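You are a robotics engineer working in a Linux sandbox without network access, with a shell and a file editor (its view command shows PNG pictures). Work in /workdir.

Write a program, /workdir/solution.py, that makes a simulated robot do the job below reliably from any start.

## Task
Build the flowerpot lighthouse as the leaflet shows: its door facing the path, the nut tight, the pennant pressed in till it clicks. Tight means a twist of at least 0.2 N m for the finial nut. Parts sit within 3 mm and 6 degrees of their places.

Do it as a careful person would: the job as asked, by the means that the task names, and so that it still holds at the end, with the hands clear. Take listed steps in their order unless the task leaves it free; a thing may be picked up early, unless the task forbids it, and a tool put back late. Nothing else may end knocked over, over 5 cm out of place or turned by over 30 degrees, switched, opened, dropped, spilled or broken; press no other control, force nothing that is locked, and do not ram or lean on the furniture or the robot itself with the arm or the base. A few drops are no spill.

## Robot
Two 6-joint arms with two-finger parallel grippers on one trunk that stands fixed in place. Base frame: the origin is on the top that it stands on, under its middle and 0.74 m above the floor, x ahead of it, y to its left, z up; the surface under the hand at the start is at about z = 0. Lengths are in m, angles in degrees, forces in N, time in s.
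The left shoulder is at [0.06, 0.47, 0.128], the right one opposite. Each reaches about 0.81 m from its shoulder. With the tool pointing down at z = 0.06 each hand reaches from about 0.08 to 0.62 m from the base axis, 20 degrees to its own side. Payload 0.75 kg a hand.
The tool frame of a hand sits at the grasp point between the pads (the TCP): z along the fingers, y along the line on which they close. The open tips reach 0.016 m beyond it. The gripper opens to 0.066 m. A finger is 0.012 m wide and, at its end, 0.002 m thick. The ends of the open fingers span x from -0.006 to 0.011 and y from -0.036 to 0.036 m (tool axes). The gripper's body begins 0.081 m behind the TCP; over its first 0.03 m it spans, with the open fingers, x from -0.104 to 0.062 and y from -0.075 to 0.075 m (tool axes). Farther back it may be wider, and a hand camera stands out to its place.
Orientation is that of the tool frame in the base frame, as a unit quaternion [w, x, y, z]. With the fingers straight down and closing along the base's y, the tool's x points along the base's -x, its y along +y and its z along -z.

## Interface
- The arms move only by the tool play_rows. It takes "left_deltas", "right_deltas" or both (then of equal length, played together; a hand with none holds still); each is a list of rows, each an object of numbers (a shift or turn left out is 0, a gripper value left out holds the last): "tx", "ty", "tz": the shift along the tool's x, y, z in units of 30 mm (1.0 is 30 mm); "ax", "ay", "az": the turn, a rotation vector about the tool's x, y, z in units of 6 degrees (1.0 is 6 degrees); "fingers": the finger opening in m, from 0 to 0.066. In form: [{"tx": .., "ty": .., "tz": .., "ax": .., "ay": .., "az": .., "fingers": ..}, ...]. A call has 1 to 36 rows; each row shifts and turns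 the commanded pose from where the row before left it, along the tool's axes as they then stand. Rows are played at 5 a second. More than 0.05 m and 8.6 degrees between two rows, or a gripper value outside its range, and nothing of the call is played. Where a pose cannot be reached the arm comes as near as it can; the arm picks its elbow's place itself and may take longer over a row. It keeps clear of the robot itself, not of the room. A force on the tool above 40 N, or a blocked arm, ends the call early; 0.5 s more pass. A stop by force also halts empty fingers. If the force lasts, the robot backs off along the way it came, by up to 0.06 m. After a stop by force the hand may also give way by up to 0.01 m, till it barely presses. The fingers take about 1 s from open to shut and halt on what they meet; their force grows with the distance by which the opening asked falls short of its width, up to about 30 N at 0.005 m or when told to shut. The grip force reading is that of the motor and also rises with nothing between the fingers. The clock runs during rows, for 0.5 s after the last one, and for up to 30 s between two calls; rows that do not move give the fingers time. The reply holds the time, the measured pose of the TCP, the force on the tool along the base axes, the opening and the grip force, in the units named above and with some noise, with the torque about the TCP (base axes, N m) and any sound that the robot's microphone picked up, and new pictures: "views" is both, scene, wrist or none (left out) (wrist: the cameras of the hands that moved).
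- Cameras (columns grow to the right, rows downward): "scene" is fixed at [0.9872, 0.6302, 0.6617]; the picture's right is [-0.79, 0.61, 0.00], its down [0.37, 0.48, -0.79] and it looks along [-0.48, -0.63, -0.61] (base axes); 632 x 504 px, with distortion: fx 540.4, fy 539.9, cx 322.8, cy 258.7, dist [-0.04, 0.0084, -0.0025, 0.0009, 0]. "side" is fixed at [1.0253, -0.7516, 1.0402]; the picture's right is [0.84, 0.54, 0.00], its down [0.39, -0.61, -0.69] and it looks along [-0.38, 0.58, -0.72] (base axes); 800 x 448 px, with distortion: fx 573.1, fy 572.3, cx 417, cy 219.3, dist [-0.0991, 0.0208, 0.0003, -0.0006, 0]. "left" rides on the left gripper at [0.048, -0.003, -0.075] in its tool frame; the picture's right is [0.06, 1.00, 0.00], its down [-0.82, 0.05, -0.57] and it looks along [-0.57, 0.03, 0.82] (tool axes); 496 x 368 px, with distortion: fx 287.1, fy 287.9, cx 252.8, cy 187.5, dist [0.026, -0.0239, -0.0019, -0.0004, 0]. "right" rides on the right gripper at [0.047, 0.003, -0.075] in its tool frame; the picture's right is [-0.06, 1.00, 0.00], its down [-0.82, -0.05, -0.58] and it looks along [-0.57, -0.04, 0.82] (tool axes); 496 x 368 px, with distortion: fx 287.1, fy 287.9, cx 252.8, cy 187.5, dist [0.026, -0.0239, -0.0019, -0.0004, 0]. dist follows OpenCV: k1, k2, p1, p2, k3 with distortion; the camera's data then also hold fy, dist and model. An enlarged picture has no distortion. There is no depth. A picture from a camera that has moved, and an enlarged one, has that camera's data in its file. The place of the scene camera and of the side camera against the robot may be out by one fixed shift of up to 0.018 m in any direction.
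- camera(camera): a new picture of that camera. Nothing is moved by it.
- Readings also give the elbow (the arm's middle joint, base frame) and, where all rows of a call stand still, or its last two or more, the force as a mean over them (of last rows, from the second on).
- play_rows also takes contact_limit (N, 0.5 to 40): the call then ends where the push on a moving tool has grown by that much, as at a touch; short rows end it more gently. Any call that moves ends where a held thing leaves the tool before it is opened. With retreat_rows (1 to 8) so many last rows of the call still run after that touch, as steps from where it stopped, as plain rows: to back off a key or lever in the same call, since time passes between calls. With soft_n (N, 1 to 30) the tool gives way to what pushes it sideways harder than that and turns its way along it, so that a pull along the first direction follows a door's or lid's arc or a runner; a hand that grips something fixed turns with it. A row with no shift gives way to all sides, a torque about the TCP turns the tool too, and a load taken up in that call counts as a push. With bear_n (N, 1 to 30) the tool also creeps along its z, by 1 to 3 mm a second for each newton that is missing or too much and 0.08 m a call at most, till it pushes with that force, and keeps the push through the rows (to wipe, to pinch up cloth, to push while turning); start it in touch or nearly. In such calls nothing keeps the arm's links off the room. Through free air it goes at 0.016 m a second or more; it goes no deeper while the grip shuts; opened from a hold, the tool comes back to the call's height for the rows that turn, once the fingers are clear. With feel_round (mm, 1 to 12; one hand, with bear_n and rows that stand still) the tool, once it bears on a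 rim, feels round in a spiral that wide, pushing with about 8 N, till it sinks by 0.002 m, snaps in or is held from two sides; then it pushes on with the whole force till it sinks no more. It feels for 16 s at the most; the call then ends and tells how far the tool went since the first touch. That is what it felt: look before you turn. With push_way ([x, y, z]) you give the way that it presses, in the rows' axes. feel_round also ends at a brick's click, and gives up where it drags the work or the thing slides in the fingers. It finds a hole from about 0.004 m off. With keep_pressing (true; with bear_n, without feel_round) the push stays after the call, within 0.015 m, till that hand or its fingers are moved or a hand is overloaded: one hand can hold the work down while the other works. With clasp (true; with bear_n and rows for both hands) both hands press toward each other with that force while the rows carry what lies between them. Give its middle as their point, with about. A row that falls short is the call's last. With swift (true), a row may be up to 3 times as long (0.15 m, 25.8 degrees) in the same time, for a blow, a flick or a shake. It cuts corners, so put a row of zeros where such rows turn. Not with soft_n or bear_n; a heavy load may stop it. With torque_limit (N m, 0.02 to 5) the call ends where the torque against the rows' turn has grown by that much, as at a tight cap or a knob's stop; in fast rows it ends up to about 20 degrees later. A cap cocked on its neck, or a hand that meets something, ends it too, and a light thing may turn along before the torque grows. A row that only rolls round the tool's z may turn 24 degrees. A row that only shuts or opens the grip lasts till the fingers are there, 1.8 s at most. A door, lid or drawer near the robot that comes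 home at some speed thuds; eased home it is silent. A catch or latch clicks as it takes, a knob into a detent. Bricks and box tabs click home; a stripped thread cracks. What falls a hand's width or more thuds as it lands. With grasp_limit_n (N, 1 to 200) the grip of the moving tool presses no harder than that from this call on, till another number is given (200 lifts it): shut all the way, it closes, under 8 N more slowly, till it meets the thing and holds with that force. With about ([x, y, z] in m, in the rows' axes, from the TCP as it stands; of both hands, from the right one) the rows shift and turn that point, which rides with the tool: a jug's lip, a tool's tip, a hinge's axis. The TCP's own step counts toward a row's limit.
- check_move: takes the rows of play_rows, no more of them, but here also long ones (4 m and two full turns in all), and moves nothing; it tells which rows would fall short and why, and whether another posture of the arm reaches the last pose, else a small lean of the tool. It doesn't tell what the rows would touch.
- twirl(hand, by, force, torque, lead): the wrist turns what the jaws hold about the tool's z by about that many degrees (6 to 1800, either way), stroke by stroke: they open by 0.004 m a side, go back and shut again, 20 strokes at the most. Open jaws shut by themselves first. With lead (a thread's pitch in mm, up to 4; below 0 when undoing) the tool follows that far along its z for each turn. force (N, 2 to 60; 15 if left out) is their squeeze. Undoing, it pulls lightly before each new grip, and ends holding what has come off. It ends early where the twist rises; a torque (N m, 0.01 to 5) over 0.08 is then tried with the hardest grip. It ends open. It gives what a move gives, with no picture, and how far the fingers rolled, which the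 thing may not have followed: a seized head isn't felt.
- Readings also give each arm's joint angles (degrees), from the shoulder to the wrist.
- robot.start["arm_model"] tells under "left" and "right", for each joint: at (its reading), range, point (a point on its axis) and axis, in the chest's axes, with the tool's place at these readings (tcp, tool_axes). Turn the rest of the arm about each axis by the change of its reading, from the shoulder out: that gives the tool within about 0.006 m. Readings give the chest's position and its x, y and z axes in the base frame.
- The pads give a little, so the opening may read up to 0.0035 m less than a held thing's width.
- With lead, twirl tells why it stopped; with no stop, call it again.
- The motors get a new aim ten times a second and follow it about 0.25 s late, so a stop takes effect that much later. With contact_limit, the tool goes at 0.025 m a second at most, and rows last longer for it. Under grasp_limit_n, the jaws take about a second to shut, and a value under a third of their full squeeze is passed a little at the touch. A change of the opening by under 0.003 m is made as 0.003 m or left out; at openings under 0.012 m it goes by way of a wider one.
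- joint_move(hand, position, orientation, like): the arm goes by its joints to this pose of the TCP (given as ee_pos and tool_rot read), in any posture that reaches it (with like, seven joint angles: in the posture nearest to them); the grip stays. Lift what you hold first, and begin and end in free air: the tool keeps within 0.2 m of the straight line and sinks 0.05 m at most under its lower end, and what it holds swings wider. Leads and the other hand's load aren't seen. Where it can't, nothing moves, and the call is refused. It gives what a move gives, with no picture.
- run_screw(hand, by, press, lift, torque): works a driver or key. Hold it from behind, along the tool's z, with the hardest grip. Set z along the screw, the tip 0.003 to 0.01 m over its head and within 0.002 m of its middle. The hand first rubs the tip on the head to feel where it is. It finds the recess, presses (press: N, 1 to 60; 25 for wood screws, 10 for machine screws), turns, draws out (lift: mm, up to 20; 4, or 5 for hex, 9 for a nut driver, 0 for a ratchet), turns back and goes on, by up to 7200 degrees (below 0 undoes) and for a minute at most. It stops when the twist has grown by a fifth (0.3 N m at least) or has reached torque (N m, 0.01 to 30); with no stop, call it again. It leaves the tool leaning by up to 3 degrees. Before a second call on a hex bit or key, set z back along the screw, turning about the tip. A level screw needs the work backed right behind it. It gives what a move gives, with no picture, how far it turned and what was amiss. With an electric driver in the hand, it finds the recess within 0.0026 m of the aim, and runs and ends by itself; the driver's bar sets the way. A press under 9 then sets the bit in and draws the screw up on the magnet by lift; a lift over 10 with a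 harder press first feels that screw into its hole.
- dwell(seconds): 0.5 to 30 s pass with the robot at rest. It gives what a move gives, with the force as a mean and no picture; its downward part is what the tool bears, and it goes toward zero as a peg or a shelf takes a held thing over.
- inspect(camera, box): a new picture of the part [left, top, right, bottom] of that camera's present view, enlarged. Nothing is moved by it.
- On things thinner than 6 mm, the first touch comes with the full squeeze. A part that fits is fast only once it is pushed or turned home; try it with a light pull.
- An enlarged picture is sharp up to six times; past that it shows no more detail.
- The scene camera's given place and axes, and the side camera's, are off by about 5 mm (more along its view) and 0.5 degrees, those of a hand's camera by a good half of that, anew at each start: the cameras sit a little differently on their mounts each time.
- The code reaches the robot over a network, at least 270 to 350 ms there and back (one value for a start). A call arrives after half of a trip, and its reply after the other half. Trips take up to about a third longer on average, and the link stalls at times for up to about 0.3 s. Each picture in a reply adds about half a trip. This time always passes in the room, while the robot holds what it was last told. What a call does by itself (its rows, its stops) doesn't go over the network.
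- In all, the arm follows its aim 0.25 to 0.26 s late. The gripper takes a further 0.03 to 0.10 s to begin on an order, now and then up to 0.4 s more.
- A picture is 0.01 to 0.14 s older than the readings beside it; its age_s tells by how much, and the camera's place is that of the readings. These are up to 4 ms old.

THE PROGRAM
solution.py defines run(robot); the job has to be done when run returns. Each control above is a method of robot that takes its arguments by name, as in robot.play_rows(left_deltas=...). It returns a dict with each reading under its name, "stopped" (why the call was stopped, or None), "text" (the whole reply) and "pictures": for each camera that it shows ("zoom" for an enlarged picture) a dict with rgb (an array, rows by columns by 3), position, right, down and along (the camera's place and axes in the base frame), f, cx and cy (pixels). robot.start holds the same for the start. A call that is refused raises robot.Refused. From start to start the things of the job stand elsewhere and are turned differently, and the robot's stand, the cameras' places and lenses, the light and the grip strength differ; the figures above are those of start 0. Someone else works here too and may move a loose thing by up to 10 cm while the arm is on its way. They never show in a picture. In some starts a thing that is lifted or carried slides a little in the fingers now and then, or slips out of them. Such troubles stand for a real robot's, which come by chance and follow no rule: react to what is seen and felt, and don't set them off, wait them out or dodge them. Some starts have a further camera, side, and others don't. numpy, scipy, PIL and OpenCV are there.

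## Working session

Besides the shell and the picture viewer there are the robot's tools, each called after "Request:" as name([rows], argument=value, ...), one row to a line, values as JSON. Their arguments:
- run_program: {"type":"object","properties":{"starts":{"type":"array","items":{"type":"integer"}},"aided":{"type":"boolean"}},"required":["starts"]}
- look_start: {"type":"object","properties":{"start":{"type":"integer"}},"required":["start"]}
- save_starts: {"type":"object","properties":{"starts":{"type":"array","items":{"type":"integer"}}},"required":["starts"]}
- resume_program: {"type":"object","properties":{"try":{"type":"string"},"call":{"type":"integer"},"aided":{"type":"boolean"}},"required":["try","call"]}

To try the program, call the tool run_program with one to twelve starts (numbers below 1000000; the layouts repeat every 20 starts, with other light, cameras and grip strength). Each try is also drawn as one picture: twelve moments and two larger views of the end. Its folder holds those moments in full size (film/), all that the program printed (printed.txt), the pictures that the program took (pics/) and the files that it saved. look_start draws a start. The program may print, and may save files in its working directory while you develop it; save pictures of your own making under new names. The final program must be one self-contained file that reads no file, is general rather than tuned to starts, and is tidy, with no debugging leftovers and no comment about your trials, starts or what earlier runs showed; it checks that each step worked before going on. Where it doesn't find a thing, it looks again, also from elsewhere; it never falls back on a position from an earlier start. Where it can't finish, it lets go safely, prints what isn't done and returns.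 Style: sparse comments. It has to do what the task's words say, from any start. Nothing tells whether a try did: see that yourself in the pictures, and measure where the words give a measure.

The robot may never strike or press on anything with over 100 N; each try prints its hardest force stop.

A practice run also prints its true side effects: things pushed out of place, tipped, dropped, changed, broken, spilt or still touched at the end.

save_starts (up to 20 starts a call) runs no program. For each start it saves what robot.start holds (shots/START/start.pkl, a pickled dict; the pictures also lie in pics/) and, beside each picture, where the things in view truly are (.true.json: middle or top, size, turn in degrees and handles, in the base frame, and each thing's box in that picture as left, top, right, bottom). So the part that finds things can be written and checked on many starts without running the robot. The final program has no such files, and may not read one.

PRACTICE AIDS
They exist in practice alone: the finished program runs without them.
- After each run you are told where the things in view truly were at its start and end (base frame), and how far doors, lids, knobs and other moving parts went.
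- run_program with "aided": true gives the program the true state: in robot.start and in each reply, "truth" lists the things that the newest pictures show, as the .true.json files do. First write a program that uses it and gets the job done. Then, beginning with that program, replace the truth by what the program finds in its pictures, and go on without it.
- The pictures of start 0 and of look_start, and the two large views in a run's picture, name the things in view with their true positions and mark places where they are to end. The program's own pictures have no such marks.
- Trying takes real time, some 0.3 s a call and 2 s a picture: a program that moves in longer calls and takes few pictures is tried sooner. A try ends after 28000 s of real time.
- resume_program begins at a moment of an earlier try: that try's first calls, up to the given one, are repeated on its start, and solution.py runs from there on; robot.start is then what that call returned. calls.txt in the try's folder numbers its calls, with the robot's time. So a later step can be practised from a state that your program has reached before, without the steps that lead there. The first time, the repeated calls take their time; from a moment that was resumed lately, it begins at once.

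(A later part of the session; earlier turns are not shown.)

```bash
cd /workdir && cat src/d_arm.py
```

```text
# ---------------------------------------------------------------- the arms

LIMITS = np.array([[-170, -100, 24, -168, -100, -168], [170, 67, 170, 168, 121, 168]]) * DEG
LINK_MASS = (0, 0.8, 0.79, 0.32, 0.41, 0.75)
LINK_MIDDLE = np.array([(0, 0, 0), (20, 0, 200), (0, 0, 105), (0, 0, 50), (0, 0, 47), (-20, 0, -90)]) * MM
UPPER_ARM, WIDE = np.array([0.05955, 0, 0.3]), 0.066


class Chain:
    """An arm's joints, with the small errors that calibration finds."""

    def __init__(self, sign, errors=np.zeros(12)):
        self.sign, self.offsets = sign, errors[:6]
        self.root = nudged(pose(p=(0.06, -sign * 0.47, 0.128)), errors[6:12])

    def links(self, q):
        q, s = q + self.offsets, self.sign
        steps = (pose(rz(s * q[0])), pose(ry(q[1])), pose(ry(q[2]), UPPER_ARM), pose(rz(s * q[3]), 0.2 * UP),
                 pose(ry(q[4]), 0.1 * UP), pose(rz(s * q[5]), 0.2 * UP))
        return list(itertools.accumulate(steps, np.matmul, initial=self.root))[1:]

    def tool(self, q):
        return self.links(q)[-1]

    def jacobian(self, q):
        links = self.links(q)
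        axes = np.array([M[:3, k] * (self.sign if k == 2 else 1) for M, k in zip(links, (2, 1, 1, 2, 1, 2))])
        return np.c_[np.cross(axes, links[-1][:3, 3] - np.array(links)[:, :3, 3]), axes].T

    def weight(self, q):
        """The torque of the arm's own weight on each joint."""
        links, axes = self.links(q), self.jacobian(q)[3:].T
        middles = np.array([carry(M, c) for M, c in zip(links, LINK_MIDDLE)])
        return np.array([np.cross(LINK_MASS[j:] @ (middles[j:] - links[j][:3, 3]), -9.81 * UP) @ axes[j]
                         for j in range(6)])

    def solve(self, M):
        """The joint angles for one tool pose or many, with the forearm rolled least; NaN where out of reach."""
        M = inv(self.root) @ M
        x, y, z = np.moveaxis(M[..., :3, 3] - 0.2 * M[..., :3, 2], -1, 0)
        upper, crook, span = 0.30585, 0.19595, np.clip(np.sqrt(x * x + y * y + z * z), 0.05, 0.6058)
        waist = np.arctan2(y, x)
        elbow = np.arccos((span ** 2 - upper ** 2 - 0.09) / (0.6 * upper)) + crook
        shoulder = (np.arctan2(np.hypot(x, y), z) - crook
                    - np.arccos((span ** 2 + upper ** 2 - 0.09) / (2 * span * upper)))
        W = ry(-shoulder - elbow) @ rz(-waist) @ M[..., :3, :3]
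        roll, twist = np.arctan2(W[..., 1, 2], W[..., 0, 2]), np.arctan2(W[..., 2, 1], -W[..., 2, 0])
        bend, s = np.arccos(W[..., 2, 2].clip(-1, 1)), self.sign
        q = wrap(np.stack([np.stack([s * waist, shoulder, elbow, s * (roll + k * np.pi), bend * (1 - 2 * k),
                                     s * (twist + k * np.pi)], -1) for k in (0, 1)]) - self.offsets)
        cost = np.where(((q > LIMITS[0]) & (q < LIMITS[1])).all(-1), np.abs(q[..., 3]) - 0.5 * np.sign(q[..., 4]), 9)
        return np.where(cost.min(0)[..., None] < 9, np.where((cost[0] < cost[1])[..., None], *q), np.nan)

    def refine(self, M, q, rounds=3):
        """Joint angles near q for a tool pose; at a straight wrist the place is kept rather than the turn."""
        w = 1 / spread(1, 1)
        for _ in range(rounds):
            J = self.jacobian(q) * w[:, None]
            q = q + np.linalg.solve(J.T @ J + 20 * np.eye(6), J.T @ (gap(self.tool(q), M) * w))
        return q


def leaning(point, heading, lean):
    """A tool pose with the fingers closing level, leaning from straight down toward a heading."""
    return pose(rz(heading) @ ry(np.pi - lean), point)


def eased(length):
    """Shares of a move from row to row, for a move that is so many full rows long."""
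    n = int(length + min(length, 2)) + 1
    speed = np.minimum(np.minimum(np.arange(n) + 1, n - np.arange(n)), 3)
    return np.cumsum(speed) / speed.sum()


SAG = np.array([0, 0.13, 0.11, 0.6, 0.35, 0]) * DEG
SLACK = np.array([0.25, 0.55, 0.45, 0.15, 0.1, 0.25]) * DEG
STIFFNESS = np.array([100, 250, 215, 62, 150, 50])
ERROR_SPREAD = np.r_[[2 * DEG] * 6, spread(8, 0.5), spread(4, 0.6)]


class Link:
    """The robot's controls, with a record of what its microphone has picked up."""

    def __init__(self, robot):
        self.robot, self.start, self.heard, self.arms = robot, robot.start, "", []

    def call(self, control, **arguments):
        try:
            reply = getattr(self.robot, control)(**arguments)
        except self.robot.Refused as refusal:
            raise Trouble(f"{control} was refused: {refusal}") from None
        self.heard += str(reply.get("heard", ""))
        return reply


class Arm:
    """One arm with its soft joints, its camera and what it holds."""

    def __init__(self, link, name):
        self.link, self.name, self.sign = link, name, 1 if name == "right" else -1
        self.nominal, self.chain = Chain(self.sign), Chain(self.sign)
        self.errors, self.bias, self.push, self.sightings = np.zeros(18), np.zeros(6), np.zeros(3), []
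        self.hand, self.held = Frame(np.eye(4), PALM, "hand"), None
        self.fingers = {side: Frame(np.eye(4), shape, "finger", self.hand) for side, shape in FINGERS.items()}
        self.links = {k: Frame(np.eye(4), shape, "arm") for k, shape in LINKS.items()}
        self.body = [self.hand, *self.fingers.values(), *self.links.values()]
        self.shoulder = self.nominal.root[:3, 3]
        self.note(link.start)
        self.aim, self.adrift = self.q + self.droop(self.q), False
        self.camera = Frame(camera_pose(link.start["pictures"][name]), parent=self.hand)
        self.mount, self.mount_seen = self.camera.local, None

    def note(self, reply):
        q = np.delete(reply[self.name + "_joint angles"], 2) * DEG
        J = self.nominal.jacobian(q)[:3]
        miss = reply[self.name + "_ee_pos"] - self.nominal.tool(q)[:3, 3]
        self.q = q + J.T @ np.linalg.solve(J @ J.T + 0.02 * np.eye(3), miss)
        self.opening, self.force, self.moment = (np.array(reply[f"{self.name}_{reading}"])[()]
                                                 for reading in ("opening", "ft_force", "moment"))
        self.arrange(self.q, self.opening)

    def arrange(self, q, opening):
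        links = self.chain.links(q)
        self.hand.local = links[-1]
        for k, link in self.links.items():
            link.local = links[k]
        for side, finger in self.fingers.items():
            finger.local = pose(p=(0, side * opening / 2, 0))

    def bearing(self, point):
        return np.arctan2(point[1] - self.shoulder[1], point[0] - self.shoulder[0])

    def reach(self, M):
        return norm((M[:3, 3] - self.shoulder)[:2])

    def solve(self, M):
        q = self.chain.solve(M)
        return None if np.isnan(q[0]) else q

    # ------------------------------------------------------------ moving

    def droop(self, q):
        return self.bias - SAG * self.nominal.weight(q) + self.push @ self.nominal.jacobian(q)[:3] / STIFFNESS

    def play(self, aims, fingers=None, **limits):
        for k in range(0, len(aims), 36):
            tools, rows = [self.nominal.tool(aim) for aim in (self.aim, *aims[k:k + 36])], []
            for step in inv(tools[:-1]) @ tools[1:]:
                step = np.r_[step[:3, 3] / 0.03, rotvec(step[:3, :3]) / (6 * DEG)]
                rows.append(dict(zip(("tx", "ty", "tz", "ax", "ay", "az"), step.tolist())))
            if fingers is not None:
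                rows[0]["fingers"] = float(np.clip(fingers, 0, WIDE))
            reply = self.link.call("play_rows", **{self.name + "_deltas": rows}, **limits)
            self.aim = aims[k:k + 36][-1]
            self.note(reply)
            if reply["stopped"]:
                for arm in self.link.arms:  # a stop sets both arms' commands to where they are
                    arm.note(reply)
                    arm.aim, arm.push, arm.adrift = arm.q, np.zeros(3), True
                self.play([self.q + self.droop(self.q)])
                raise Trouble(f"the {self.name} arm stopped: {reply['stopped']}")
            if "out of reach" in reply["text"]:  # the command was altered; the motors' torques tell how
                torques = np.r_[self.force, self.moment] @ self.nominal.jacobian(self.q)
                self.aim, self.adrift = self.q - SAG * self.nominal.weight(self.q) - torques / STIFFNESS, True

    def anchor(self):
        """Sets the commanded pose outright, so that no error gathers in it from row to row."""
        if self.adrift:
            self.bias = np.zeros(6)
            self.aim, self.adrift = self.q + self.droop(self.q), False
        M = self.nominal.tool(self.aim)
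        self.note(self.link.call("joint_move", hand=self.name, position=M[:3, 3].tolist(),
                                 orientation=np.roll(Rotation.from_matrix(M[:3, :3]).as_quat(), 1).tolist(),
                                 like=np.insert(self.aim / DEG, 2, 0).tolist()))

    def follow(self, path, fingers=None, learn=0.6, **limits):
        """Plays joint angles, leading each joint by its sag and friction; in free air it learns what that lacks."""
        way, aims = np.zeros(6), []
        for before, q in zip([self.q, *path], path):
            way = np.clip(way + (q - before) / (0.05 * DEG), -1, 1)
            aims.append(q + self.droop(q) + SLACK * way)
        self.play(aims + [aims[-1]] * 2 + [aims[-1] - 0.7 * SLACK * way], fingers, **limits)
        miss = self.chain.refine(self.chain.tool(path[-1]), self.q, 1) - self.q
        JOINTS(self, aims[-1], way, path[-1], learn)  # DEV
        self.bias = np.clip(self.bias + learn * np.abs(way) * miss, -1.5 * DEG, 1.5 * DEG)

    def straight(self, goal, pace):
        start, q, path = self.hand.pose, self.q, []
        d = gap(start, goal)
        for t in eased(max(norm(d[:3]) / pace, norm(d[3:]) / (5 * DEG))):
            path.append(q := self.chain.refine(nudged(start, d * t), q))
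        return path

    def slide(self, goal, pace=12 * MM, **how):
        self.follow(self.straight(goal, pace), **how)

    def lower(self, goal):
        """Comes down till what is held rests at its goal."""
        for beyond in (3 * MM, 5 * MM, 8 * MM):
            self.slide(shifted(goal, -UP * beyond), 3 * MM, learn=0)
            if self.hand.pose[2, 3] < goal[2, 3] + 1.5 * MM:
                break

    def swivel(self, M, axis, angle, sink=0, **how):
        """Turns the hand from a pose about an upright axis."""
        q, path = self.q, []
        for t in eased(abs(angle) / (4 * DEG)):
            path.append(q := self.chain.refine(shifted(turned_about(M, rz(angle * t), axis), -UP * sink * t), q))
        self.follow(path, **how)

    def sweep(self, a, b, pace=30 * MM):
        tools = [self.chain.tool(a + (b - a) * t) for t in np.linspace(0, 1, 7)]
        steps = np.array([gap(A, B) for A, B in zip(tools, tools[1:])]) * 6
        rows = max(norm(steps[:, :3], axis=1).max() / pace, norm(steps[:, 3:], axis=1).max() / (6 * DEG),
                   np.abs(b - a).max() / (8 * DEG))
        return [a + (b - a) * t for t in eased(rows)]

    def settle(self, goal, across=0.7 * MM, height=1.5 * MM, turn=1.2 * DEG, point=None, tries=7):
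        """Corrects the tool till a point on it is that near its goal; the wrist, which rubs least, does the fine work."""
        point = np.zeros(3) if point is None else carry(inv(self.hand.pose), point)
        limit = np.r_[across, across, height, [turn] * 3]
        for _ in range(tries):
            at = self.hand.pose
            miss = np.r_[carry(goal, point) - carry(at, point), gap(at, goal)[3:]] / limit
            if max(norm(miss[:2]), abs(miss[2]), norm(miss[3:])) < 1:
                return True
            J = self.chain.jacobian(self.q)
            J[:3] += np.cross(J[3:].T, at[:3, :3] @ point).T
            J /= limit[:, None]
            for joints in ([3, 4], [0, 3, 4, 5], [0, 2, 3, 4, 5], [0, 1, 2, 3, 4, 5]):
                step, part = np.zeros(6), J[:, joints]
                step[joints] = np.linalg.solve(part.T @ part + 30 * np.eye(len(joints)), part.T @ miss)
                if norm(miss - J @ step) < 0.65:
                    break
            self.follow([self.q + step * t for t in eased(norm(miss * limit) / 0.02)])
        return False

    def bear(self, force):
        """Changes the force with which the tool presses on what it rests on, without moving on."""
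        steps, aim = eased(norm(force - self.push) / 2), self.aim
        change = (force - self.push) @ self.nominal.jacobian(self.q)[:3] / STIFFNESS
        self.push = force
        self.play([aim + change * t for t in steps] + [aim + change] * 2)

    def grip(self, opening, force=None):
        self.play([self.aim] * (1 if opening else 3), opening, **({"grasp_limit_n": force} if force else {}))

    # ------------------------------------------------------------ seeing

    def view(self, others=()):
        picture = self.link.call("camera", camera=self.name)["pictures"][self.name]
        return View(picture, self.camera, [*self.fingers.values(), *others])

    def calibrate(self):
        """Fits the errors of the joints, the stand and the camera's mount to where the camera was found to be."""
        for _ in range(4):
            chain, mount = Chain(self.sign, self.errors), nudged(self.mount, self.errors[12:])
            terms = []
            if self.mount_seen:
                terms.append((np.eye(6, 18, 12), gap(mount, self.mount_seen[0]), self.mount_seen[1]))
            for q, seen, doubt in self.sightings:
                tool = chain.tool(q)
                eye = tool @ mount
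                J = np.hstack([chain.jacobian(q), np.eye(6), block_diag(tool[:3, :3], tool[:3, :3])])
                J[:3, :6] += np.cross(J[3:, :6].T, eye[:3, 3] - tool[:3, 3]).T
                J[:3, 9:12] = np.cross(np.eye(3), eye[:3, 3] - self.shoulder).T
                terms.append((J, gap(eye, seen), doubt + covariance(spread(0.4, 0.1))))
            H, pull = np.diag(ERROR_SPREAD ** -2), -self.errors * ERROR_SPREAD ** -2
            for J, miss, doubt in terms:
                W = inv(doubt)
                W /= 1 + miss @ W @ miss / 30
                H, pull = H + J.T @ W @ J, pull + J.T @ W @ miss
            self.errors = self.errors + np.linalg.solve(H, pull)
        self.chain, self.camera.local = Chain(self.sign, self.errors), nudged(self.mount, self.errors[12:])
        self.arrange(self.q, self.opening)

    def sighted(self, doubt):
        """Holds for now to where the pictures put the hand, and learns from that if its doubt is given."""
        hand, eye = self.hand.pose, self.camera.pose
        if doubt is not None:
            T = np.eye(6)
            T[:3, 3:] = np.cross(np.eye(3), eye[:3, 3] - hand[:3, 3]).T
            self.sightings.append((self.q, eye, T @ doubt @ T.T))
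            self.calibrate()
        self.chain.root = hand @ inv(self.chain.tool(self.q)) @ self.chain.root
        self.arrange(self.q, self.opening)

    def find_fingers(self):
        """Fits the camera's mount to the fingers in its picture, open and nearly shut."""
        if len(self.sightings) > 2:
            return
        fingers, axes = list(self.fingers.values()), block_diag(*[self.hand.pose[:3, :3]] * 2)
        self.camera.local, doubt = self.mount_seen or (self.mount, covariance(ERROR_SPREAD[12:]))
        doubt = axes @ doubt @ axes.T
        for opening in (WIDE, 0.024):
            self.grip(opening)
            view, start = self.view(), self.camera.local
            score = locate(self.camera, fingers, [view], np.sqrt(np.diag(doubt)) + spread(0.5, 0.1), rounds=3)
            doubt = fit(fingers, [view], {self.camera: doubt}, (), (3, 2), {self.camera: start})[self.camera]
            LOG(None, "fingers", self, [view], fingers, score, gap(self.mount, self.camera.local))  # DEV
        self.mount_seen = self.camera.local, axes.T @ doubt @ axes
        self.calibrate()
```

```bash
cd /workdir && cat src/e_room.py src/f_survey.py
```

```text
# ---------------------------------------------------------------- the room

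LEVER = np.array([0.6, 0.6, 0.45, 0.2, 0.25, 0.1])
WARY = {"hand": 15 * MM, "finger": 15 * MM, "arm": 20 * MM, "leaflet": 10 * MM, "board": -1.2 * MM}


def patch(link, points, margin):
    middle = (points.min(0) + points.max(0)) / 2
    return link, points, margin, middle, (norm(points - middle, axis=1) + margin).max()


@functools.cache
def arm_patches(opening):
    """Groups of points on the arm: their link, how far each is to stay from things, and a ball round them."""
    patches = [patch(k, shape.skin(20 * MM)[0], 10 * MM) for k, shape in LINKS.items()]
    points = np.vstack([PALM.skin(9 * MM)[0], *(solid.corners for solid in PALM.solids)])
    patches += [patch(5, points[pick], 3 * MM) for pick in (points[:, 2] < -0.15, (points[:, 2] >= -0.15)
                & (points[:, 0] < -0.03), (points[:, 2] >= -0.15) & (points[:, 0] >= -0.03))]
    for side, shape in FINGERS.items():
        points = np.vstack([shape.skin(4 * MM)[0], shape.solids[0].corners])
        patches.append(patch(5, points + (0, side * opening / 2, 0), np.maximum(-points[:, 2] * 0.035, 0)))
    return patches


class Obstacles:
    """The table and some things as they stand now."""

    def __init__(self, things):
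        self.shapes, self.back = [t.shape for t in things], inv(np.array([t.pose for t in things]))
        self.boxes, self.wary = np.array([s.box for s in self.shapes]), [WARY.get(t.name, 0) for t in things]

    def clearance(self, arm, q, opening, load=None, plenty=12 * MM, too_little=-1):
        """How far the arm and its load stay from everything; exact only between too little and plenty."""
        links, patches = arm.chain.links(q), arm_patches(round(opening, 3))
        if load is not None:
            patches = [*patches, patch(5, carry(load.local, load.shape.skin(6 * MM)[0]), 0)]
        middles, radii = np.array([carry(links[p[0]], p[3]) for p in patches]), np.array([p[4] for p in patches])
        least = plenty
        for i in np.flatnonzero(middles[:, 2] - radii < plenty):
            link, points, margin = patches[i][:3]
            least = min(least, (points @ links[link][2, :3] + links[link][2, 3] - margin).min() - WARY["board"])
        local = middles @ self.back[:, :3, :3].transpose(0, 2, 1) + self.back[:, None, :3, 3]
        bound = norm(local - local.clip(self.boxes[:, :1], self.boxes[:, 1:]), axis=2) - radii - np.c_[self.wary]
        for k, i in zip(*np.unravel_index(np.argsort(bound, None), bound.shape)):
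            if bound[k, i] > least or least < too_little:
                break
            link, points, margin = patches[i][:3]
            points, margin = carry(self.back[k] @ links[link], points), np.broadcast_to(margin, len(points))
            near = norm(points - points.clip(*self.boxes[k]), axis=1) < max(least, 0) + margin + self.wary[k] + MM
            if near.any():
                least = min(least, (self.shapes[k].distance(points[near]) - margin[near]).min() - self.wary[k])
        return least


class Room:
    """The fixed cameras, the things on the table and both arms."""

    def __init__(self, robot):
        self.link, self.things, self.lost, self.doubted = Link(robot), [], [], None
        self.arms = self.link.arms = [Arm(self.link, name) for name in ("left", "right")]
        self.lenses = {name: robot.start["pictures"][name] for name in ("scene", "side")
                       if name in robot.start["pictures"]}
        self.cameras = {name: Frame(camera_pose(lens)) for name, lens in self.lenses.items()}

    def named(self, *names):
        return [thing for thing in self.things if thing.name in names]

    @property
    def base(self):
        return next(thing for thing in self.things + self.lost if thing.name == "base")

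    @property
    def landmarks(self):
        return [t for t in self.things if t.name not in ("leaflet", "clutter", "tube")]

    def bodies(self, but=None):
        return [frame for arm in self.arms if arm is not but for frame in arm.body]

    # ------------------------------------------------------------ seeing

    def pixels(self, name, points):
        """Where points lie in a fixed camera's own picture, and how far away they are."""
        lens, p = self.lenses[name], carry(inv(self.cameras[name].pose), points)
        u = p[..., :2] / p[..., 2:]
        bulge = 1 + lens["dist"][0] * np.sum(u * u, -1, keepdims=True)
        return u * bulge * lens["f"] + (lens["cx"], lens["cy"]), p[..., 2]

    def enlarge(self, name, centre, share):
        size = np.array(self.lenses[name]["rgb"].shape[1::-1])
        half = size * share / 2
        centre = np.clip(centre, half, size - half)
        box = np.r_[centre - half, centre + half].round().astype(int).tolist()
        return self.link.call("inspect", camera=name, box=box)["pictures"]["zoom"]

    def zoom(self, name, point, radius):
        lens, (centre, distance) = self.lenses[name], self.pixels(name, point)
        share = np.clip(2 * radius / distance * lens["f"] / len(lens["rgb"]), 1 / 6, 1)
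        return View(self.enlarge(name, centre, share), self.cameras[name], self.bodies())

    def panorama(self, name):
        """The whole work area, stitched from enlarged pictures."""
        whole = View(self.link.call("camera", camera=name)["pictures"][name], self.cameras[name])
        area = grid((0.22, 0.74), (-0.52, 0.53), 0.02)
        u, distance = self.pixels(name, np.vstack([area, area + UP * 0.06]))
        u = u[((u > 0) & (u < whole.size)).all(1)]
        scale = np.clip(np.median(distance) / whole.f[0] / (0.6 * MM), 2, 5)
        low, span = u.min(0), np.ptp(u, axis=0)
        count = np.ceil(span * scale / whole.size / 0.95).astype(int)
        f, c = whole.f[0] * scale, (whole.c - low + 15) * scale

        def pasted(rgb, own_f, own_c):
            shape = ((span + 30) * scale).astype(int).tolist()
            return cv2.warpAffine(rgb, np.c_[np.diag(f / own_f), c - f / own_f * own_c], shape)

        rgb = pasted(whole.rgb, whole.f, whole.c)
        for k in np.ndindex(*count):
            centre = low + (np.array(k) + 0.5) / count * span
            if (np.abs(u - centre) < span / count / 2).all(1).sum() > 8:
                tile = View(self.enlarge(name, centre, 1 / scale), None)
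                new = pasted(np.dstack([tile.rgb, np.full(tile.size[::-1], 255, np.uint8)]), tile.f, tile.c)
                inside = new[..., 3] == 255
                gain = np.median((rgb[inside][::9, 1] + 1.0) / (new[inside][::9, 1] + 1.0))
                rgb[inside] = np.minimum(new[inside][:, :3] * gain, 255)
        return View({"rgb": rgb, "f": f, "cx": c[0], "cy": c[1]}, self.cameras[name], self.bodies())

    def watch(self, point, radius=0.05):
        return [self.zoom(name, point, radius) for name in self.cameras]

    def family(self, thing):
        return [t for t in self.things if thing in t.lineage()]

    def observe(self, arm, point, loose, radius=0.06):
        """Fits the hand and some things (thing: spread) to fresh pictures of a point, and gives the pictures."""
        views = self.watch(point, radius) + [arm.view()]
        seen = [*{*loose, *self.landmarks}, *arm.fingers.values()]
        means, best = {frame: frame.local for frame in (arm.hand, *loose)}, (-1,)
        for scale in (1, 3, 7):
            for thing, sigma in loose.items():
                own = views[-1:] if thing is arm.held else views[:-1] if scale < 5 else views
                locate(thing, self.family(thing), own, sigma * scale, self.things, enough=0.68)
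            locate(arm.hand, seen, views, spread(2, 0.7), self.things, 1, 0.6)
            free = {arm.hand: spread(2, 0.7)} | {thing: sigma * scale for thing, sigma in loose.items()}
            doubt = fit(seen, views, free, self.things, (4, 3, 2), means)[arm.hand]
            scores = {thing: borne_out(self.family(thing), views, self.things) for thing in loose}
            if min(scores.values()) > best[0]:
                best = min(scores.values()), scores, doubt, {frame: frame.local for frame in means}
            for frame in means:
                frame.local = means[frame]
            if best[0] > 0.55:
                break
        least, scores, doubt, poses = best
        for frame in poses if least > 0.42 else ():
            frame.local = poses[frame]
        LOG(self, "observe%d" % scale, arm, views, loose, scores, gap(means[arm.hand], arm.hand.local))  # DEV
        if least <= 0.42:
            self.doubted = min(scores, key=scores.get)
            raise Trouble(f"the {self.doubted.name} is not where it should be")
        arm.sighted(doubt)
        return views

    # ------------------------------------------------------------ keeping clear

    def obstacles(self, arm, skip=(), other_arm=True):
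        others = self.things + self.bodies(arm) * other_arm
        return Obstacles([thing for thing in others if thing not in skip and thing is not arm.held])

    def route(self, arm, goal, opening, margin):
        """Postures that lead to the goal along clear straight lines in the joints."""
        obstacles = self.obstacles(arm)
        ends = [(arm.chain.tool(q), obstacles.clearance(arm, q, opening, arm.held, margin + 2 * MM))
                for q in (arm.q, goal)]

        def clear(q):
            M = arm.chain.tool(q)
            need = min(margin, *(c - 2 * MM + 0.15 * norm(gap(M, E)[:3]) for E, c in ends))
            return obstacles.clearance(arm, q, opening, arm.held, need + MM, need) > need

        def open_way(i, j):
            if (i, j) not in known:
                steps = arm.sweep(nodes[i], nodes[j], 18 * MM)
                known[i, j] = all(clear(steps[k]) for k in RNG.permutation(len(steps)))
            return known[i, j]

        nodes, known = [arm.q, goal], {}
        for batch in range(6):
            for _ in range(12 * bool(batch)):
                M = arm.chain.tool(arm.q + (goal - arm.q) * RNG.choice([0, 1, RNG.random()]))
                back = unit((arm.shoulder - M[:3, 3]) * [1, 1, 0])
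                M = shifted(M, UP * RNG.uniform(0.03, max(0.33 - M[2, 3], 0.08)) + back * RNG.uniform(0, 0.04 * batch)
                            + RNG.normal(size=3) * 0.01 * batch)
                if (q := arm.solve(M)) is not None and clear(q):
                    nodes.append(q)
            ways = [(0, *via, 1) for n in range(3) for via in itertools.permutations(range(2, len(nodes)), n)]
            ways.sort(key=lambda w: sum(0.15 + norm((nodes[i] - nodes[j]) * LEVER) for i, j in zip(w, w[1:])))
            for way in ways:
                legs = list(zip(way, way[1:]))
                if all(known.get(leg, True) for leg in legs) and all(open_way(*leg) for leg in legs):
                    return [nodes[i] for i in way]
        raise Trouble(f"no clear way for the {arm.name} arm")

    def travel(self, arm, goal, opening=None, margin=0.025):
        if goal is None:
            raise Trouble(f"the {arm.name} arm does not reach")
        arm.chain = Chain(arm.sign, arm.errors)
        way = self.route(arm, goal, max(arm.opening, opening or 0), margin)
        arm.follow([q for a, b in zip(way, way[1:]) for q in arm.sweep(a, b) + [b]], opening)

    def park(self, arm):
        goal = arm.solve(leaning(arm.shoulder * [1, 1, 0] + [0.27, 0, 0.25], 0, 10 * DEG))
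        if np.abs(goal - arm.q).max() > 5 * DEG:
            self.travel(arm, goal)
        if arm.adrift:
            arm.anchor()

    def make_way(self, arm):
        self.park(self.arms[arm is self.arms[0]])


# ---------------------------------------------------------------- finding everything

TABLE, BEHIND = ((0.2, 0.78), (-0.6, 0.55)), ((0.1, 0.4), (-0.3, 0.3))
PARTS = ("large", "medium", "small", "saucer", "roof", "hut", "tree", "bead", "nut", "pennant", "spacer", "spacer",
         "tube")


def around(point, radius):
    return tuple((max(x - radius, low), min(x + radius, high)) for x, (low, high) in zip(point, TABLE))


class Survey(Room):
    """Finds the things, and by them the true places of the cameras and the errors of the arms."""

    def survey(self):
        self.things, self.lost = [], []
        views = [self.panorama(name).frozen() for name in self.cameras]
        bases = [self.best("base", [view], TABLE)[1] for view in views]
        for view, base in zip(views, bases):
            view.camera.pose = shifted(view.camera.pose, np.mean([b.middle for b in bases], 0) - base.middle)
        for name in ("base", "board", "board", "leaflet", "rack", *PARTS):
            score, thing = self.best(name, views, BEHIND if name == "leaflet" else TABLE)
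            self.things.append(thing)
            if name in PARTS and score < SURE:
                self.lost.append(self.things.pop())
            if name in ("board", "rack", PARTS[-1]):
                self.adjust(views)
            if name in ("hut", PARTS[-1]):
                self.things = [t for t in self.things if t.name != "clutter"] + self.clutter(views)
        SURVEYED(self, views)  # DEV
        for arm in self.arms:
            self.park(arm)
        looks = {arm: self.learn(arm) for arm in self.arms}
        near = [view for arm in self.arms for _, view in looks[arm]]
        for thing in self.named(*PARTS):
            if quality(thing, near, self.things) < SURE:
                self.reconsider(thing, views, near)
        self.adjust(views + near)
        for arm in self.arms:
            doubts = [fit(self.landmarks, [view], {view.camera: spread(8, 3)}, self.things, (3, 2))[view.camera]
                      for _, view in looks[arm]]
            arm.sightings = [(q, view.camera.pose, doubt) for (q, view), doubt in zip(looks[arm], doubts)]
            arm.calibrate()
        SURVEYED(self, views + near)  # DEV

    def reconsider(self, thing, views, near):
        """Searches again for a thing that the hands' near views do not bear out; with one fixed view, everywhere."""
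        self.things.remove(thing)
        rivals = [thing] + [t for _, t in search(thing.name, views + near, around(thing.middle, 0.02), self.things)]
        if len(views) == 1 and all(quality(t, near, self.things) < SURE for t in rivals):
            rivals = [t for _, t in search(thing.name, views + near, TABLE, self.things)
                      if min(quality(t, seen, self.things) for seen in (views, near)) > SURE - 0.04] or rivals
        say("   again", thing.name, [(np.round(t.middle, 2).tolist(), round(quality(t, views, self.things), 2), round(quality(t, near, self.things), 2)) for t in [thing] + rivals[:2]])  # DEV
        thing.pose = max(rivals, key=lambda t: quality(t, views + near, self.things)).pose
        self.things.append(thing)

    def best(self, name, views, area):
        found = search(name, views, area, self.things)
        say("   search", name, np.round([f[0] for f in found], 2).tolist())  # DEV
        return found[0] if found else (0, Frame(np.eye(4), SHAPES[name], name))

    def adjust(self, views):
        """Fits the cameras and all things to each other."""
        means = {self.cameras[name]: camera_pose(lens) for name, lens in self.lenses.items()}
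        things = [t for t in self.things if t.name not in ("leaflet", "clutter")]
        for reaches in ((8, 6, 4, 3), (4, 3, 2)):
            free = {thing: spread(15, 5) * (FLAT / [1, 1, 2, 1, 1, 1] if lay_flat(thing, things) else 1)
                    for thing in things}
            fit(things, views, free | {view.camera: spread(10, 0.5 if view.camera in means else 2) for view in views},
                self.things, reaches, means)

    def clutter(self, views):
        """Heaps on the table that are no part of the job."""
        spots = grid((0.2, 0.64), (-0.45, 0.7), 0.01, 0.015)
        seen = np.array([view.unhidden(spots - UP * 0.014, self.things) & view.unhidden(spots, self.things)
                         for view in views])
        bare = np.array([sum(view.read(4, LAYER[paint], *view.project(spots).T) for paint in ("table", "white", "blue"))
                         for view in views]) > 0.85
        heap = (seen.any(0) & ~(seen & bare).any(0)).astype(np.uint8).reshape(len(np.unique(spots[:, 0])), -1)
        count, labels = cv2.connectedComponents(cv2.morphologyEx(heap, cv2.MORPH_OPEN, np.ones((5, 5))))
        heaps = [spots[labels.ravel() == k] * [1, 1, 0] / MM for k in range(1, count)]
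        return [Frame(np.eye(4), Shape(Block([*p, *p + 35 * UP], "cloth"), clear=True), "clutter") for p in heaps]

    def review(self, point, radius=0.14):
        """Checks the things round a point against fresh pictures, and looks for those that have moved."""
        views = self.watch(point, radius)
        fit(self.family(self.base), views, {self.base: spread(1, 2) * FLAT}, self.things)
        for thing in self.named("base", *PARTS):
            if thing in self.things and (not thing.parent or thing.name in ("tree", "hut", "pennant")):
                edges, count = match([thing], views, self.things)
                colour = tint(thing, views, self.things)
                REVIEWED(self, thing, views, edges, colour, count)  # DEV
                strict = thing is self.doubted or thing is self.base and count > 150
                if count > 30 and (edges < (0.55 if strict else 0.4) or colour < 0.33):
                    self.find(thing)

    def outlooks(self, point, size):
        """Pictures and the areas to search in them, ever wider."""
        yield self.watch(point, size + 0.03), around(point, 0.015)
        yield self.watch(point * [1, 1, 0], 0.15), around(point, 0.13)
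        for arm in self.arms:
            self.park(arm)
        views = [self.panorama(name).frozen() for name in self.cameras]
        yield views, TABLE
        for arm in sorted(self.arms, key=lambda a: a.reach(pose(p=point))):
            for q in self.postures(arm)[::7]:
                self.travel(arm, q, margin=0.04)
                if view := self.recognise(arm, spread(3, 1)):
                    yield [*views, view], TABLE
            self.park(arm)

    def guesses(self, thing):
        return [thing.pose]

    def lose(self, thing):
        family = self.family(thing)
        self.things, self.lost = [t for t in self.things if t not in family], self.lost + family
        thing.ride(None)

    def find(self, thing):
        """Looks for a thing, with all that rides on it, till it is found; else it counts as lost."""
        self.lose(thing)
        self.doubted = None
        family, guesses = [t for t in self.lost if thing in t.lineage()], self.guesses(thing)
        for views, area in self.outlooks(thing.middle, thing.shape.size):
            poses, found = [t.pose for _, t in search(thing.name, views, area, self.things)[:3]], []
            poses += [at @ pose(rz(np.pi)) for at in poses if thing is self.base]
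            for at, favour in [(at, 0.06) for at in guesses] + [(at, 0) for at in guesses + poses]:
                thing.pose = at
                if not favour:
                    locate(thing, family, views, spread(1.5, 2.5), self.things, 1)
                    if lay_flat(thing, self.things):
                        fit(family, views, {thing: spread(5, 3) * FLAT}, self.things)
                found.append((quality(thing, views, self.things + family) + favour, thing.pose))
            score, thing.pose = max(found, key=lambda f: f[0])
            FOUND(self, thing, guesses[0], score, views)  # DEV
            if score > SURE:
                mistaken = [t for t in self.named("clutter") if t.distance(thing.middle * [[1, 1, 0.5]])[0] < 0]
                self.things = [t for t in self.things if t not in mistaken] + family
                self.lost = [t for t in self.lost if t not in family]
                return
            thing.pose = guesses[0]

    def peer(self, point, normal):
        """Brings a hand's camera to look squarely at a spot on a surface; gives that arm."""
        options = []
        for arm, heading, lean, distance in itertools.product(self.arms, TURNS, (10, 25, 40), (0.17, 0.22)):
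            M = leaning(np.zeros(3), heading, lean * DEG)
            eye = M @ arm.mount
            if (facing := -eye[:3, 2] @ normal) > 0.3:
                q = arm.chain.solve(shifted(M, point - carry(eye, UP * distance)))
                options.append((strain(q) / 10 - facing + distance, arm, q))
        for cost, arm, q in sorted(options, key=lambda o: o[0]):
            if cost < 1 and self.obstacles(arm, other_arm=False).clearance(arm, q, WIDE, None, 0.02) > 0.015:
                self.make_way(arm)
                self.travel(arm, q, WIDE)
                return arm
        raise Trouble("no camera can look there")

    def postures(self, arm):
        """Postures in free air from which the arm's camera sees much."""
        postures = []
        for _ in range(60):
            bearing = arm.sign * RNG.uniform(10, 45) * DEG
            point = arm.shoulder * [1, 1, 0] + rz(bearing) @ [RNG.uniform(0.3, 0.48), 0, RNG.uniform(0.17, 0.3)]
            q = arm.solve(leaning(point, bearing + RNG.uniform(-0.6, 0.6), RNG.uniform(0, 30) * DEG))
            if q is not None and self.obstacles(arm).clearance(arm, q, WIDE, None, 0.06) > 0.05:
                seen = carry(inv(arm.chain.tool(q) @ arm.mount), np.array([t.middle for t in self.landmarks]))
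                postures.append((np.sum(norm(seen[:, :2] / [0.75, 0.55], axis=1) < seen[:, 2]), q))
        return [q for _, q in sorted(postures, key=lambda p: -p[0])[:20]]

    def learn(self, arm):
        """Finds the errors of an arm from what its camera sees in a few postures; gives those postures and views."""
        postures, looks = self.postures(arm), []
        while postures and len(looks) < 4:
            q = postures.pop(int(np.argmax([min([norm(q - k) for k, _ in looks], default=0) for q in postures])))
            self.travel(arm, q, WIDE, 0.04)
            if view := self.recognise(arm, spread(10, 3) / (1 + len(looks) / 2)):
                arm.find_fingers()
                looks.append((arm.sightings[-1][0], view))
        if len(looks) < 4:
            raise Trouble(f"the {arm.name} camera does not recognise the table")
        self.park(arm)
        return looks

    def recognise(self, arm, sigma):
        view = arm.view()
        score = locate(arm.hand, self.landmarks, [view], sigma, self.things, 4, 0.6)
        LOG(self, "learn", arm, [view], self.landmarks, score, gap(arm.chain.tool(arm.q), arm.hand.local))  # DEV
        if score > 0.45:
            doubt = fit(self.landmarks, [view], {arm.hand: spread(8, 3)}, self.things, (3, 2))[arm.hand]
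            view.frozen()
            arm.sighted(doubt)
            return view
```

```bash
cd /workdir && cat src/g_plan.py
```

```text
# ---------------------------------------------------------------- choosing grasps

GRIPS = {  # height of the pads on the part and its width there, in mm
    "large": [(54, 56)], "medium": [(46, 49)], "small": [(38, 42)], "spacer": [(26, 19), (19, 19)],
    "saucer": [(10, 58), (4, 58)], "bead": [(15, 23), (11, 23)], "tube": [(22, 38.4), (16, 38.4)],
    "roof": [(10, 50), (5, 50)], "tree": [(25, 26)], "nut": [(10, 26), (6, 26)],
    "pennant": [(17, 13), (14, 13), (20, 13), (4, 7.8)], "hut": [(18, 49), (12, 49)],
    "base": [(190, 7.8), (130, 7.8)],
}
TURNS = np.arange(36) * 10 * DEG
STANDOFF, TIGHT, BASE_LIFT = 0.05, 0.8 * MM, 0.016
Step = collections.namedtuple("Step", "name seat depth caught mouth")
Carry = collections.namedtuple("Carry", "cost arm grasp start end turn end_turn")
LYING = {"pennant": [(-0.2, 1, 0), (-0.2, -1, 0)], "hut": [(1, 0, 0), (0, 1, 0)], "tree": [(1, 0, -0.3)],
         "nut": [(1, 0, 0)]} | dict.fromkeys(("large", "medium", "small"), [(1, 0, -0.22)])
LYING |= dict.fromkeys(DISCS, [(1, 0, 0.45)])  # left on its rim like this, a disc settles the right way up
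# in mm: seat on the base; travel from first engaging to the seat; how much of that shows that the part has caught;
# height of the engaging mouth on the part
STEPS = [Step(name, *(np.array(x) * MM for x in sizes)) for name, *sizes in (
    ("tree", (-69.8, -18.2, 10.1), 12, 1.4, 0), ("hut", (71, -12, 22.2), 9, 1.4, 0),
    ("large", (0, 0, 22.8), 150, 3, 57), ("spacer", (0, 0, 84.8), 145, 3, 0), ("medium", (0, 0, 73.8), 107, 3, 49),
    ("spacer", (0, 0, 127.8), 102, 3, 0), ("small", (0, 0, 124.8), 64, 3, 41), ("saucer", (0, 0, 170.8), 59, 3, 0),
    ("bead", (0, 0, 175.3), 55, 3, 0), ("tube", (0, 0, 175.3), 55, 3, 0), ("roof", (0, 0, 204.3), 26, 3, 0),
    ("nut", (0, 0, 221.5), 8.5, 0.5, 0), ("pennant", (0, 0, 236.5), 11, 6, 0))]


class Grasp:
    """A way to hold a part: a hand pose in the part's frame, still free to turn about the part's axis."""

    def __init__(self, name, height, width, lean, flip, depth):
        self.name, self.height, self.width = name, height * MM, width * MM
        self.lean, self.flip = lean * DEG, flip  # DEV
        self.hand = (leaning(UP * height * MM, 0, lean * DEG) @ pose(rz(np.pi * flip))
                     @ pose(p=(-3.4 * MM, 0, -depth * MM)))
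        self.cost = 0.6 * flip + 0.15 * (depth - 10) + 0.7 * ((height, width) != GRIPS[name][0])

    def at(self, M, turn):
        return M @ pose(rz(turn)) @ self.hand

    def span(self, turn):
        return 32 * MM if self.name == "hut" and abs(np.sin(turn)) > 0.7 else self.width

    def opening(self, turn):
        spare = {"pennant": 9 * MM, "hut": 17 * MM + abs(skew(turn)) * 0.045}.get(self.name, 13 * MM)
        return min(self.span(turn) + spare, WIDE)


def skew(turn):
    return wrap(4 * turn) / 4


@functools.cache
def grasps(name):
    return [Grasp(name, *grip, lean, flip, depth) for grip in GRIPS[name] for flip in (0, 1)
            for lean in (0, 15, 30, 40, 47, 52, 56, 60, 66, 75, 90, 105, 120, 132, 144, 160) for depth in (10, 14)]


def strain(q):
    """How awkward postures are."""
    _, _, elbow, roll, bend, twist = np.moveaxis(q, -1, 0) / DEG
    over = [(50 - elbow) / 10, (22 - abs(bend)) / 10, (bend - 105) / 8, (-bend - 85) / 8, (abs(twist) - 145) / 10]
    return np.nan_to_num(np.sum(np.maximum(over, 0) ** 2, 0) + (roll / 100) ** 2, nan=np.inf)


def backed(M, distance=STANDOFF):
    return M @ pose(p=(0, 0, -distance))


class Visit:
    """The cost of a hand coming to a part that rests at a place, and lifting it, for each turn of a grasp."""

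    def __init__(self, arm, grasp, place):
        self.arm, self.grasp, self.place, self.checked = arm, grasp, place, set()
        M = grasp.at(place.at, place.turns)
        self.q = arm.chain.solve(np.array([M, backed(M, 0.02), backed(M)]
                                          + [shifted(M, UP * place.rise * share) for share in (0.25, 0.5, 1)]))
        self.cost = strain(self.q).max(0) + 0.003 * (np.ptp(self.q, axis=0) / DEG / 4).max(1) ** 2
        self.cost += 20 * M[:, 2, 2].clip(0) ** 2 + (grasp.name == "hut") * (skew(TURNS) / (11 * DEG)) ** 2
        self.cost[np.isnan(self.cost) | (grasp.name == "hut") & (np.abs(skew(TURNS)) > 25 * DEG)] = np.inf

    def check(self, k):
        self.checked.add(k)
        least, opening = 10 * MM, self.grasp.opening(self.place.turns[k])
        for n, spare in enumerate(np.array([0, 1, 4, 1, 1, 4]) * MM - self.place.slack):
            if least > TIGHT:
                least = self.place.obstacles[n > 2].clearance(self.arm, self.q[n, k], opening, None, least + spare,
                                                              TIGHT + spare) - spare
        self.cost[k] += (2 * MM / least) ** 2 if least > TIGHT else np.inf


class Place:
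    """A pose of a part among the other things; the part leaves it by a rise, and slack lets the fingers brush past."""

    def __init__(self, things, part, at, rise=0.05, slack=0):
        self.name, self.at, self.rise, self.slack, self.visits = part.name, at, rise, slack, {}
        others = [thing for thing in things if thing is not part]
        self.obstacles = Obstacles([*others, Frame(at, part.shape)]), Obstacles(others)
        self.on_base = floor_under(at[None, :3, 3], others)[0] > 0.02
        level = np.arctan2(at[2, 1], at[2, 0]) * (part.name != "hut" and abs(at[2, 2]) < 0.8)
        self.turns = TURNS + wrap(36 * level) / 36

    def visit(self, arm, grasp):
        if (arm, grasp) not in self.visits:
            self.visits[arm, grasp] = Visit(arm, grasp, self)
        return self.visits[arm, grasp]


def best_pair(start, end, between, limit):
    """The cheapest turns of a grasp at both ends of a carry; clearances are checked only as they matter."""
    while True:
        total = start.cost[:, None] + end.cost + between
        a, b = np.unravel_index(np.argmin(total), total.shape)
        if not total[a, b] < limit:
            return None
        if b not in end.checked:
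            end.check(b)
        elif a not in start.checked:
            start.check(a)
        else:
            return total[a, b], start.place.turns[a], end.place.turns[b]


def turn_costs(end):
    """What it costs that a part arrives turned about its own axis."""
    turn = np.abs(wrap(TURNS[None] - TURNS[:, None]))
    if end.name == "hut":
        return np.where((np.sin(turn) < 0.5) & (np.abs(skew(TURNS)) < 0.01), 0, np.inf)
    if end.name == "base" or end.name == "pennant" and tilt_of(end.at) > 45 * DEG:
        return np.where(turn < 0.01, 0, np.inf)
    return turn * {"large": 0.5, "pennant": 0.2}.get(end.name, 0)


def plan_carry(arms, starts, end, limit):
    """The cheapest way to carry a part to a place, or None."""
    best, options, between = None, [], turn_costs(end)
    for arm, start in itertools.product(arms, starts):
        if max(arm.reach(start.at), arm.reach(end.at)) < 0.82:
            known, new = sorted((start, end), key=lambda place: -len(place.visits))
            for grasp in grasps(end.name):
                if (bound := grasp.cost + known.visit(arm, grasp).cost.min()) < limit:
                    options.append((bound + new.visit(arm, grasp).cost.min(), arm, grasp, start))
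    for bound, arm, grasp, start in sorted(options, key=lambda o: o[0]):
        if bound < limit and (pair := best_pair(start.visit(arm, grasp), end.visit(arm, grasp), between,
                                                limit - grasp.cost)):
            best = Carry(pair[0] + grasp.cost, arm, grasp, start, end, *pair[1:])
            limit = best.cost - 0.15
    return best


def places(things, part, slack=0):
    """Where a part is now; one that lies and has two like ends may be taken either way round."""
    base = next(thing for thing in things if thing.name == "base")
    on_rod = part is not base and norm((part.middle - base.middle)[:2]) < 0.015
    poses = [part.pose] + [flipped(part)] * bool(part.name in TWO_ENDED and tilt_of(part.pose) > 45 * DEG)
    skin = carry(part.pose, part.shape.skin(3 * MM)[0])
    sunk = np.clip(-min([skin[:, 2].min()] + [t.distance(skin).min() for t in things if t.name == "board"]), 0, 2 * MM)
    return [Place(things, part, shifted(at, UP * sunk), max(0.25 - at[2, 3], 0.03) if on_rod else 0.05, slack)
            for at in poses]


def seat_place(things, part, base, step):
    return Place(things, part, base @ pose(p=step.seat), step.depth + step.mouth + 0.02)


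def stations(arms, things, part, goal, ups):
    """Free places to put a part down at, for a new grasp or the other hand; the handiest first."""
    spots, radius = grid((0.3, 0.66), (-0.42, 0.42), 0.015), norm(part.shape.box[1, :2])
    others = [thing for thing in things if thing is not part]
    floors = np.array([floor_under(spots + rz(a) @ (radius + 4 * MM, 0, 0), others) for a in np.arange(8) * np.pi / 4])
    spots[:, 2] = floors[0]
    room = np.min([t.distance(spots + UP * 0.02) if t.name != "base" else
                   norm((spots[:, None] - carry(t.pose, FITTINGS))[..., :2], axis=2).min(1) - 5 * MM
                   for t in others if t.name != "board"], 0) - radius
    cost = 0.5 * norm(spots - part.middle, axis=1) + (0.03 / room.clip(1e-3, 0.12)) ** 2
    for point in (part.middle, goal.at[:3, 3]):
        reach = np.array([norm((spots - arm.shoulder)[:, :2], axis=1) for arm in arms])
        strains = np.maximum(np.abs(reach - 0.5) - 0.1, 0) ** 2 * 200
        cost += (strains + [[max(arm.reach(pose(p=point)) - 0.6, 0) ** 2 * 200] for arm in arms]).min(0)
    cost[(np.ptp(floors, axis=0) > 0) | (room < 0.012)] = np.inf
    rests = [rz(turn) @ swing(unit(np.array(up, float)), UP) for up in ups
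             for turn in TURNS[:36 if up[2] < 1 else 18 if part.name == "hut" else 1:3]]
    for _ in range(14 if len(rests) < 12 else 6):
        if np.isfinite(cost.min()):
            spot = spots[np.argmin(cost)]
            cost += 3 * np.exp(-norm(spots - spot, axis=1) ** 2 / 0.03 ** 2)
            for R in rests:
                yield Place(things, part, pose(R, spot + lowest(part.shape, R)))


def plan_part(arms, things, part, goal, slack=0):
    """The first carry on a part's way to its goal; that may lead to a station. None if it cannot be taken."""
    starts, nearer = places(things, part, slack), None
    best = plan_carry(arms, starts, goal, 25)
    limit = (best.cost if best else 40) - (8 if part.name == "tree" else 4)
    for ups in ([UP] * (part.name != "pennant"), LYING.get(part.name, [])):
        for station in stations(arms, things, part, goal, ups) if limit > 1 else ():
            if limit > 1 and (first := plan_carry(arms, starts, station, limit)):
                nearer = nearer or first
                if second := plan_carry(arms, [station], goal, limit - first.cost):
                    best, limit = first, first.cost + second.cost - 1
                    say("   via", np.round(station.at[:3, 3], 2), round(tilt_of(station.at) / DEG), first.cost, second.arm.name, second.cost)  # DEV
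        limit -= 3
    if best or nearer or slack > 4 * MM:
        return best or nearer
    say("   slack")  # DEV
    return plan_part(arms, things, part, goal, slack + 1.5 * MM)


def plan_return(things, part, plan):
    """A place and a turn of the grasp for leaving a part that could not be delivered."""
    if part.name != "pennant" and plan.start.on_base:
        for place in stations([plan.arm], things, part, plan.start, [UP]):
            visit = place.visit(plan.arm, plan.grasp)
            if pair := best_pair(visit, visit, np.where(np.eye(36), 0, np.inf), 12):
                return place, pair[1]
    return plan.start, plan.turn


def plan_stroke(arms, choices, things, part, angle):
    """The grasp that turns a part on the rod farthest toward an angle."""
    place, options = Place(things, part, part.pose, 3 * MM), []
    steps = int(np.sign(angle)) * np.arange(min(int(abs(angle) / (10 * DEG)) + 2, 12))
    for arm, grasp in itertools.product(arms, choices):
        visit = place.visit(arm, grasp)
        for k in np.flatnonzero(visit.cost < 6):
            run = (k + steps) % 36
            smooth = (visit.cost[run[1:]] < 6) & (np.abs(np.diff(visit.q[0, run], axis=0)).max(1) < 35 * DEG)
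            over_flag = part.name == "pennant" and grasp.hand[2, 2] < -0.1 and np.cos(place.turns[k]) < -0.5
            options += [(2 * grasp.cost + 8 * over_flag + visit.cost[run[:n + 1]].max() - n, visit, run[:n + 1])
                        for n in range(1, np.cumprod(smooth).sum() + 1)]

    @functools.cache
    def free(visit, k):
        opening = visit.grasp.opening(0)
        return all(place.obstacles[1].clearance(visit.arm, q, opening, None, 3 * MM, 2 * MM) > 2 * MM
                   for q in visit.q[:3, k])

    for _, visit, run in sorted(options, key=lambda o: o[0]):
        if all(free(visit, k) for k in run):
            if run[0] not in visit.checked:
                visit.check(run[0])
            if visit.cost[run[0]] < np.inf:
                return visit.arm, visit.grasp, place.turns[run[0]], steps[len(run) - 1] * 10 * DEG
    raise Trouble(f"no hand can turn the {part.name}")


def pressing(pennant, heading, height):
    """The hand pose that has the groove between the shut fingers level over the pennant's mast."""
    top = carry(pennant.pose, UP * pennant.shape.box[1, 2])
    return leaning(top + UP * height, heading, 78 * DEG) @ pose(p=(-11.3 * MM, 0, -MM))


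def plan_press(arms, pennant):
    options = [(strain(arm.chain.solve(pressing(pennant, heading, 0))) + abs(wrap(heading - arm.bearing(pennant.middle))),
                arm, heading) for arm in arms for heading in TURNS]
    return min(options, key=lambda o: o[0])[1:]


def base_clearance(things, at, lifted=0):
    """How far the rim of the base's plate stays from the other things."""
    rim = carry(at, PLATE_RIM) + UP * lifted
    return min(t.distance(rim).min() + 0.01 * (t.name == "board") for t in things
               if t.lineage()[-1].name != "base" and not (lifted and t.name == "board"))


def base_way(start, end):
    turn = wrap(yaw_of(end) - yaw_of(start))
    return [pose(rz(yaw_of(start) + turn * t), start[:3, 3] + (end - start)[:3, 3] * t + UP * BASE_LIFT)
            for t in eased(max(abs(turn) / (3 * DEG), norm((end - start)[:3, 3]) / (6 * MM)))]


def plan_base_carry(arms, things, base, end):
    way, rest = base_way(base.pose, end)[::2], [t for t in things if t.lineage()[-1] is not base]
    if min(base_clearance(things, at, MM) for at in way) > 4 * MM:
        start, end = (Place(rest, base, at, 2 * BASE_LIFT) for at in (base.pose, end))
        for arm in sorted(arms, key=lambda a: a.reach(base.pose)):
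            if plan := plan_carry([arm], [start], end, 8):
                postures = arm.chain.solve(np.array([plan.grasp.at(at, plan.turn) for at in way]))
                if (np.abs(np.diff(postures, axis=0)).max(initial=0) < 30 * DEG and strain(postures).max() < 10
                        and min(start.obstacles[1].clearance(arm, q, 0.01) for q in postures) > 2 * MM):
                    return plan


def plan_base(arms, things, base, todo):
    """The carry that brings the base to where the remaining (step, part) are easiest; None if it may stay."""
    here, rest = base.pose, [t for t in things if t.lineage()[-1] is not base]
    riders = [t for t in things if t.parent is base]

    def guess(at):
        cost = 0
        for step, part in todo:
            arm, seat = min(arms, key=lambda a: a.reach(part.pose)), at @ pose(p=step.seat)
            behind = unit((seat - at)[:2, 3]) @ unit(at[:2, 3] - arm.shoulder[:2] * [1, 1.5])
            cost += 100 * max(arm.reach(at) - 0.58, 0) ** 2 + 4 * max(behind - 0.1, 0) * bool(step.seat[0])
        return cost

    def trial(at, limit):
        cost, stood = 0, [*rest, Frame(at, base.shape, "base"), *(Frame(at @ t.local, t.shape) for t in riders)]
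        for step, part in todo:
            if step.name in ("tree", "hut", "large", "saucer") and cost < limit:
                seat = seat_place(stood, part, at, step)
                if plan := plan_carry(arms, starts[part], seat, min(5, limit - cost)):
                    cost += plan.cost
                else:
                    plan = limit - cost > 5 and plan_carry(arms, [seat], seat, min(18, 2 * (limit - cost - 5)))
                    cost += 5 + plan.cost / 2 if plan else 14
                stood = [t for t in stood if t is not part] + [Frame(at @ pose(p=step.seat), part.shape)]
        return cost

    starts = {part: places(things, part) for _, part in todo}
    best, least, options = None, guess(here) + trial(here, np.inf) - 2.5, []
    front = max(carry(here, PLATE_RIM)[:, 0].max(), 0.68)
    for shift, turn in itertools.product(grid((-0.12, 0.031), (-0.09, 0.121), 0.015), np.arange(-100, 101, 10) * DEG):
        at = pose(rz(yaw_of(here) + turn), (here[:3, 3] + shift) * [1, 1, 0])
        if (cost := guess(at) + 0.7 * abs(turn) + 5 * norm(shift)) < least and carry(at, PLATE_RIM)[:, 0].max() < front:
            if (clear := base_clearance(things, at)) > 0.016:
                options.append((cost + (0.016 / min(clear, 0.04)) ** 3, at, np.r_[shift / 0.03, turn / 0.25]))
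    order, moves = (np.array([option[k] for option in options]) for k in (0, 2))
    for _ in range(min(40, len(options))):
        k = np.argmin(order)
        cost, at, _ = options[k]
        order += 2 * np.exp(-np.sum((moves - moves[k]) ** 2, 1))
        order[k] = np.inf
        if cost < least and (cost := cost + trial(at, least - cost)) < least:
            if (plan := plan_base_carry(arms, things, base, at)) and cost + plan.cost / 2 < least:
                best, least = plan, cost + plan.cost / 2 - 0.5
    return best
```

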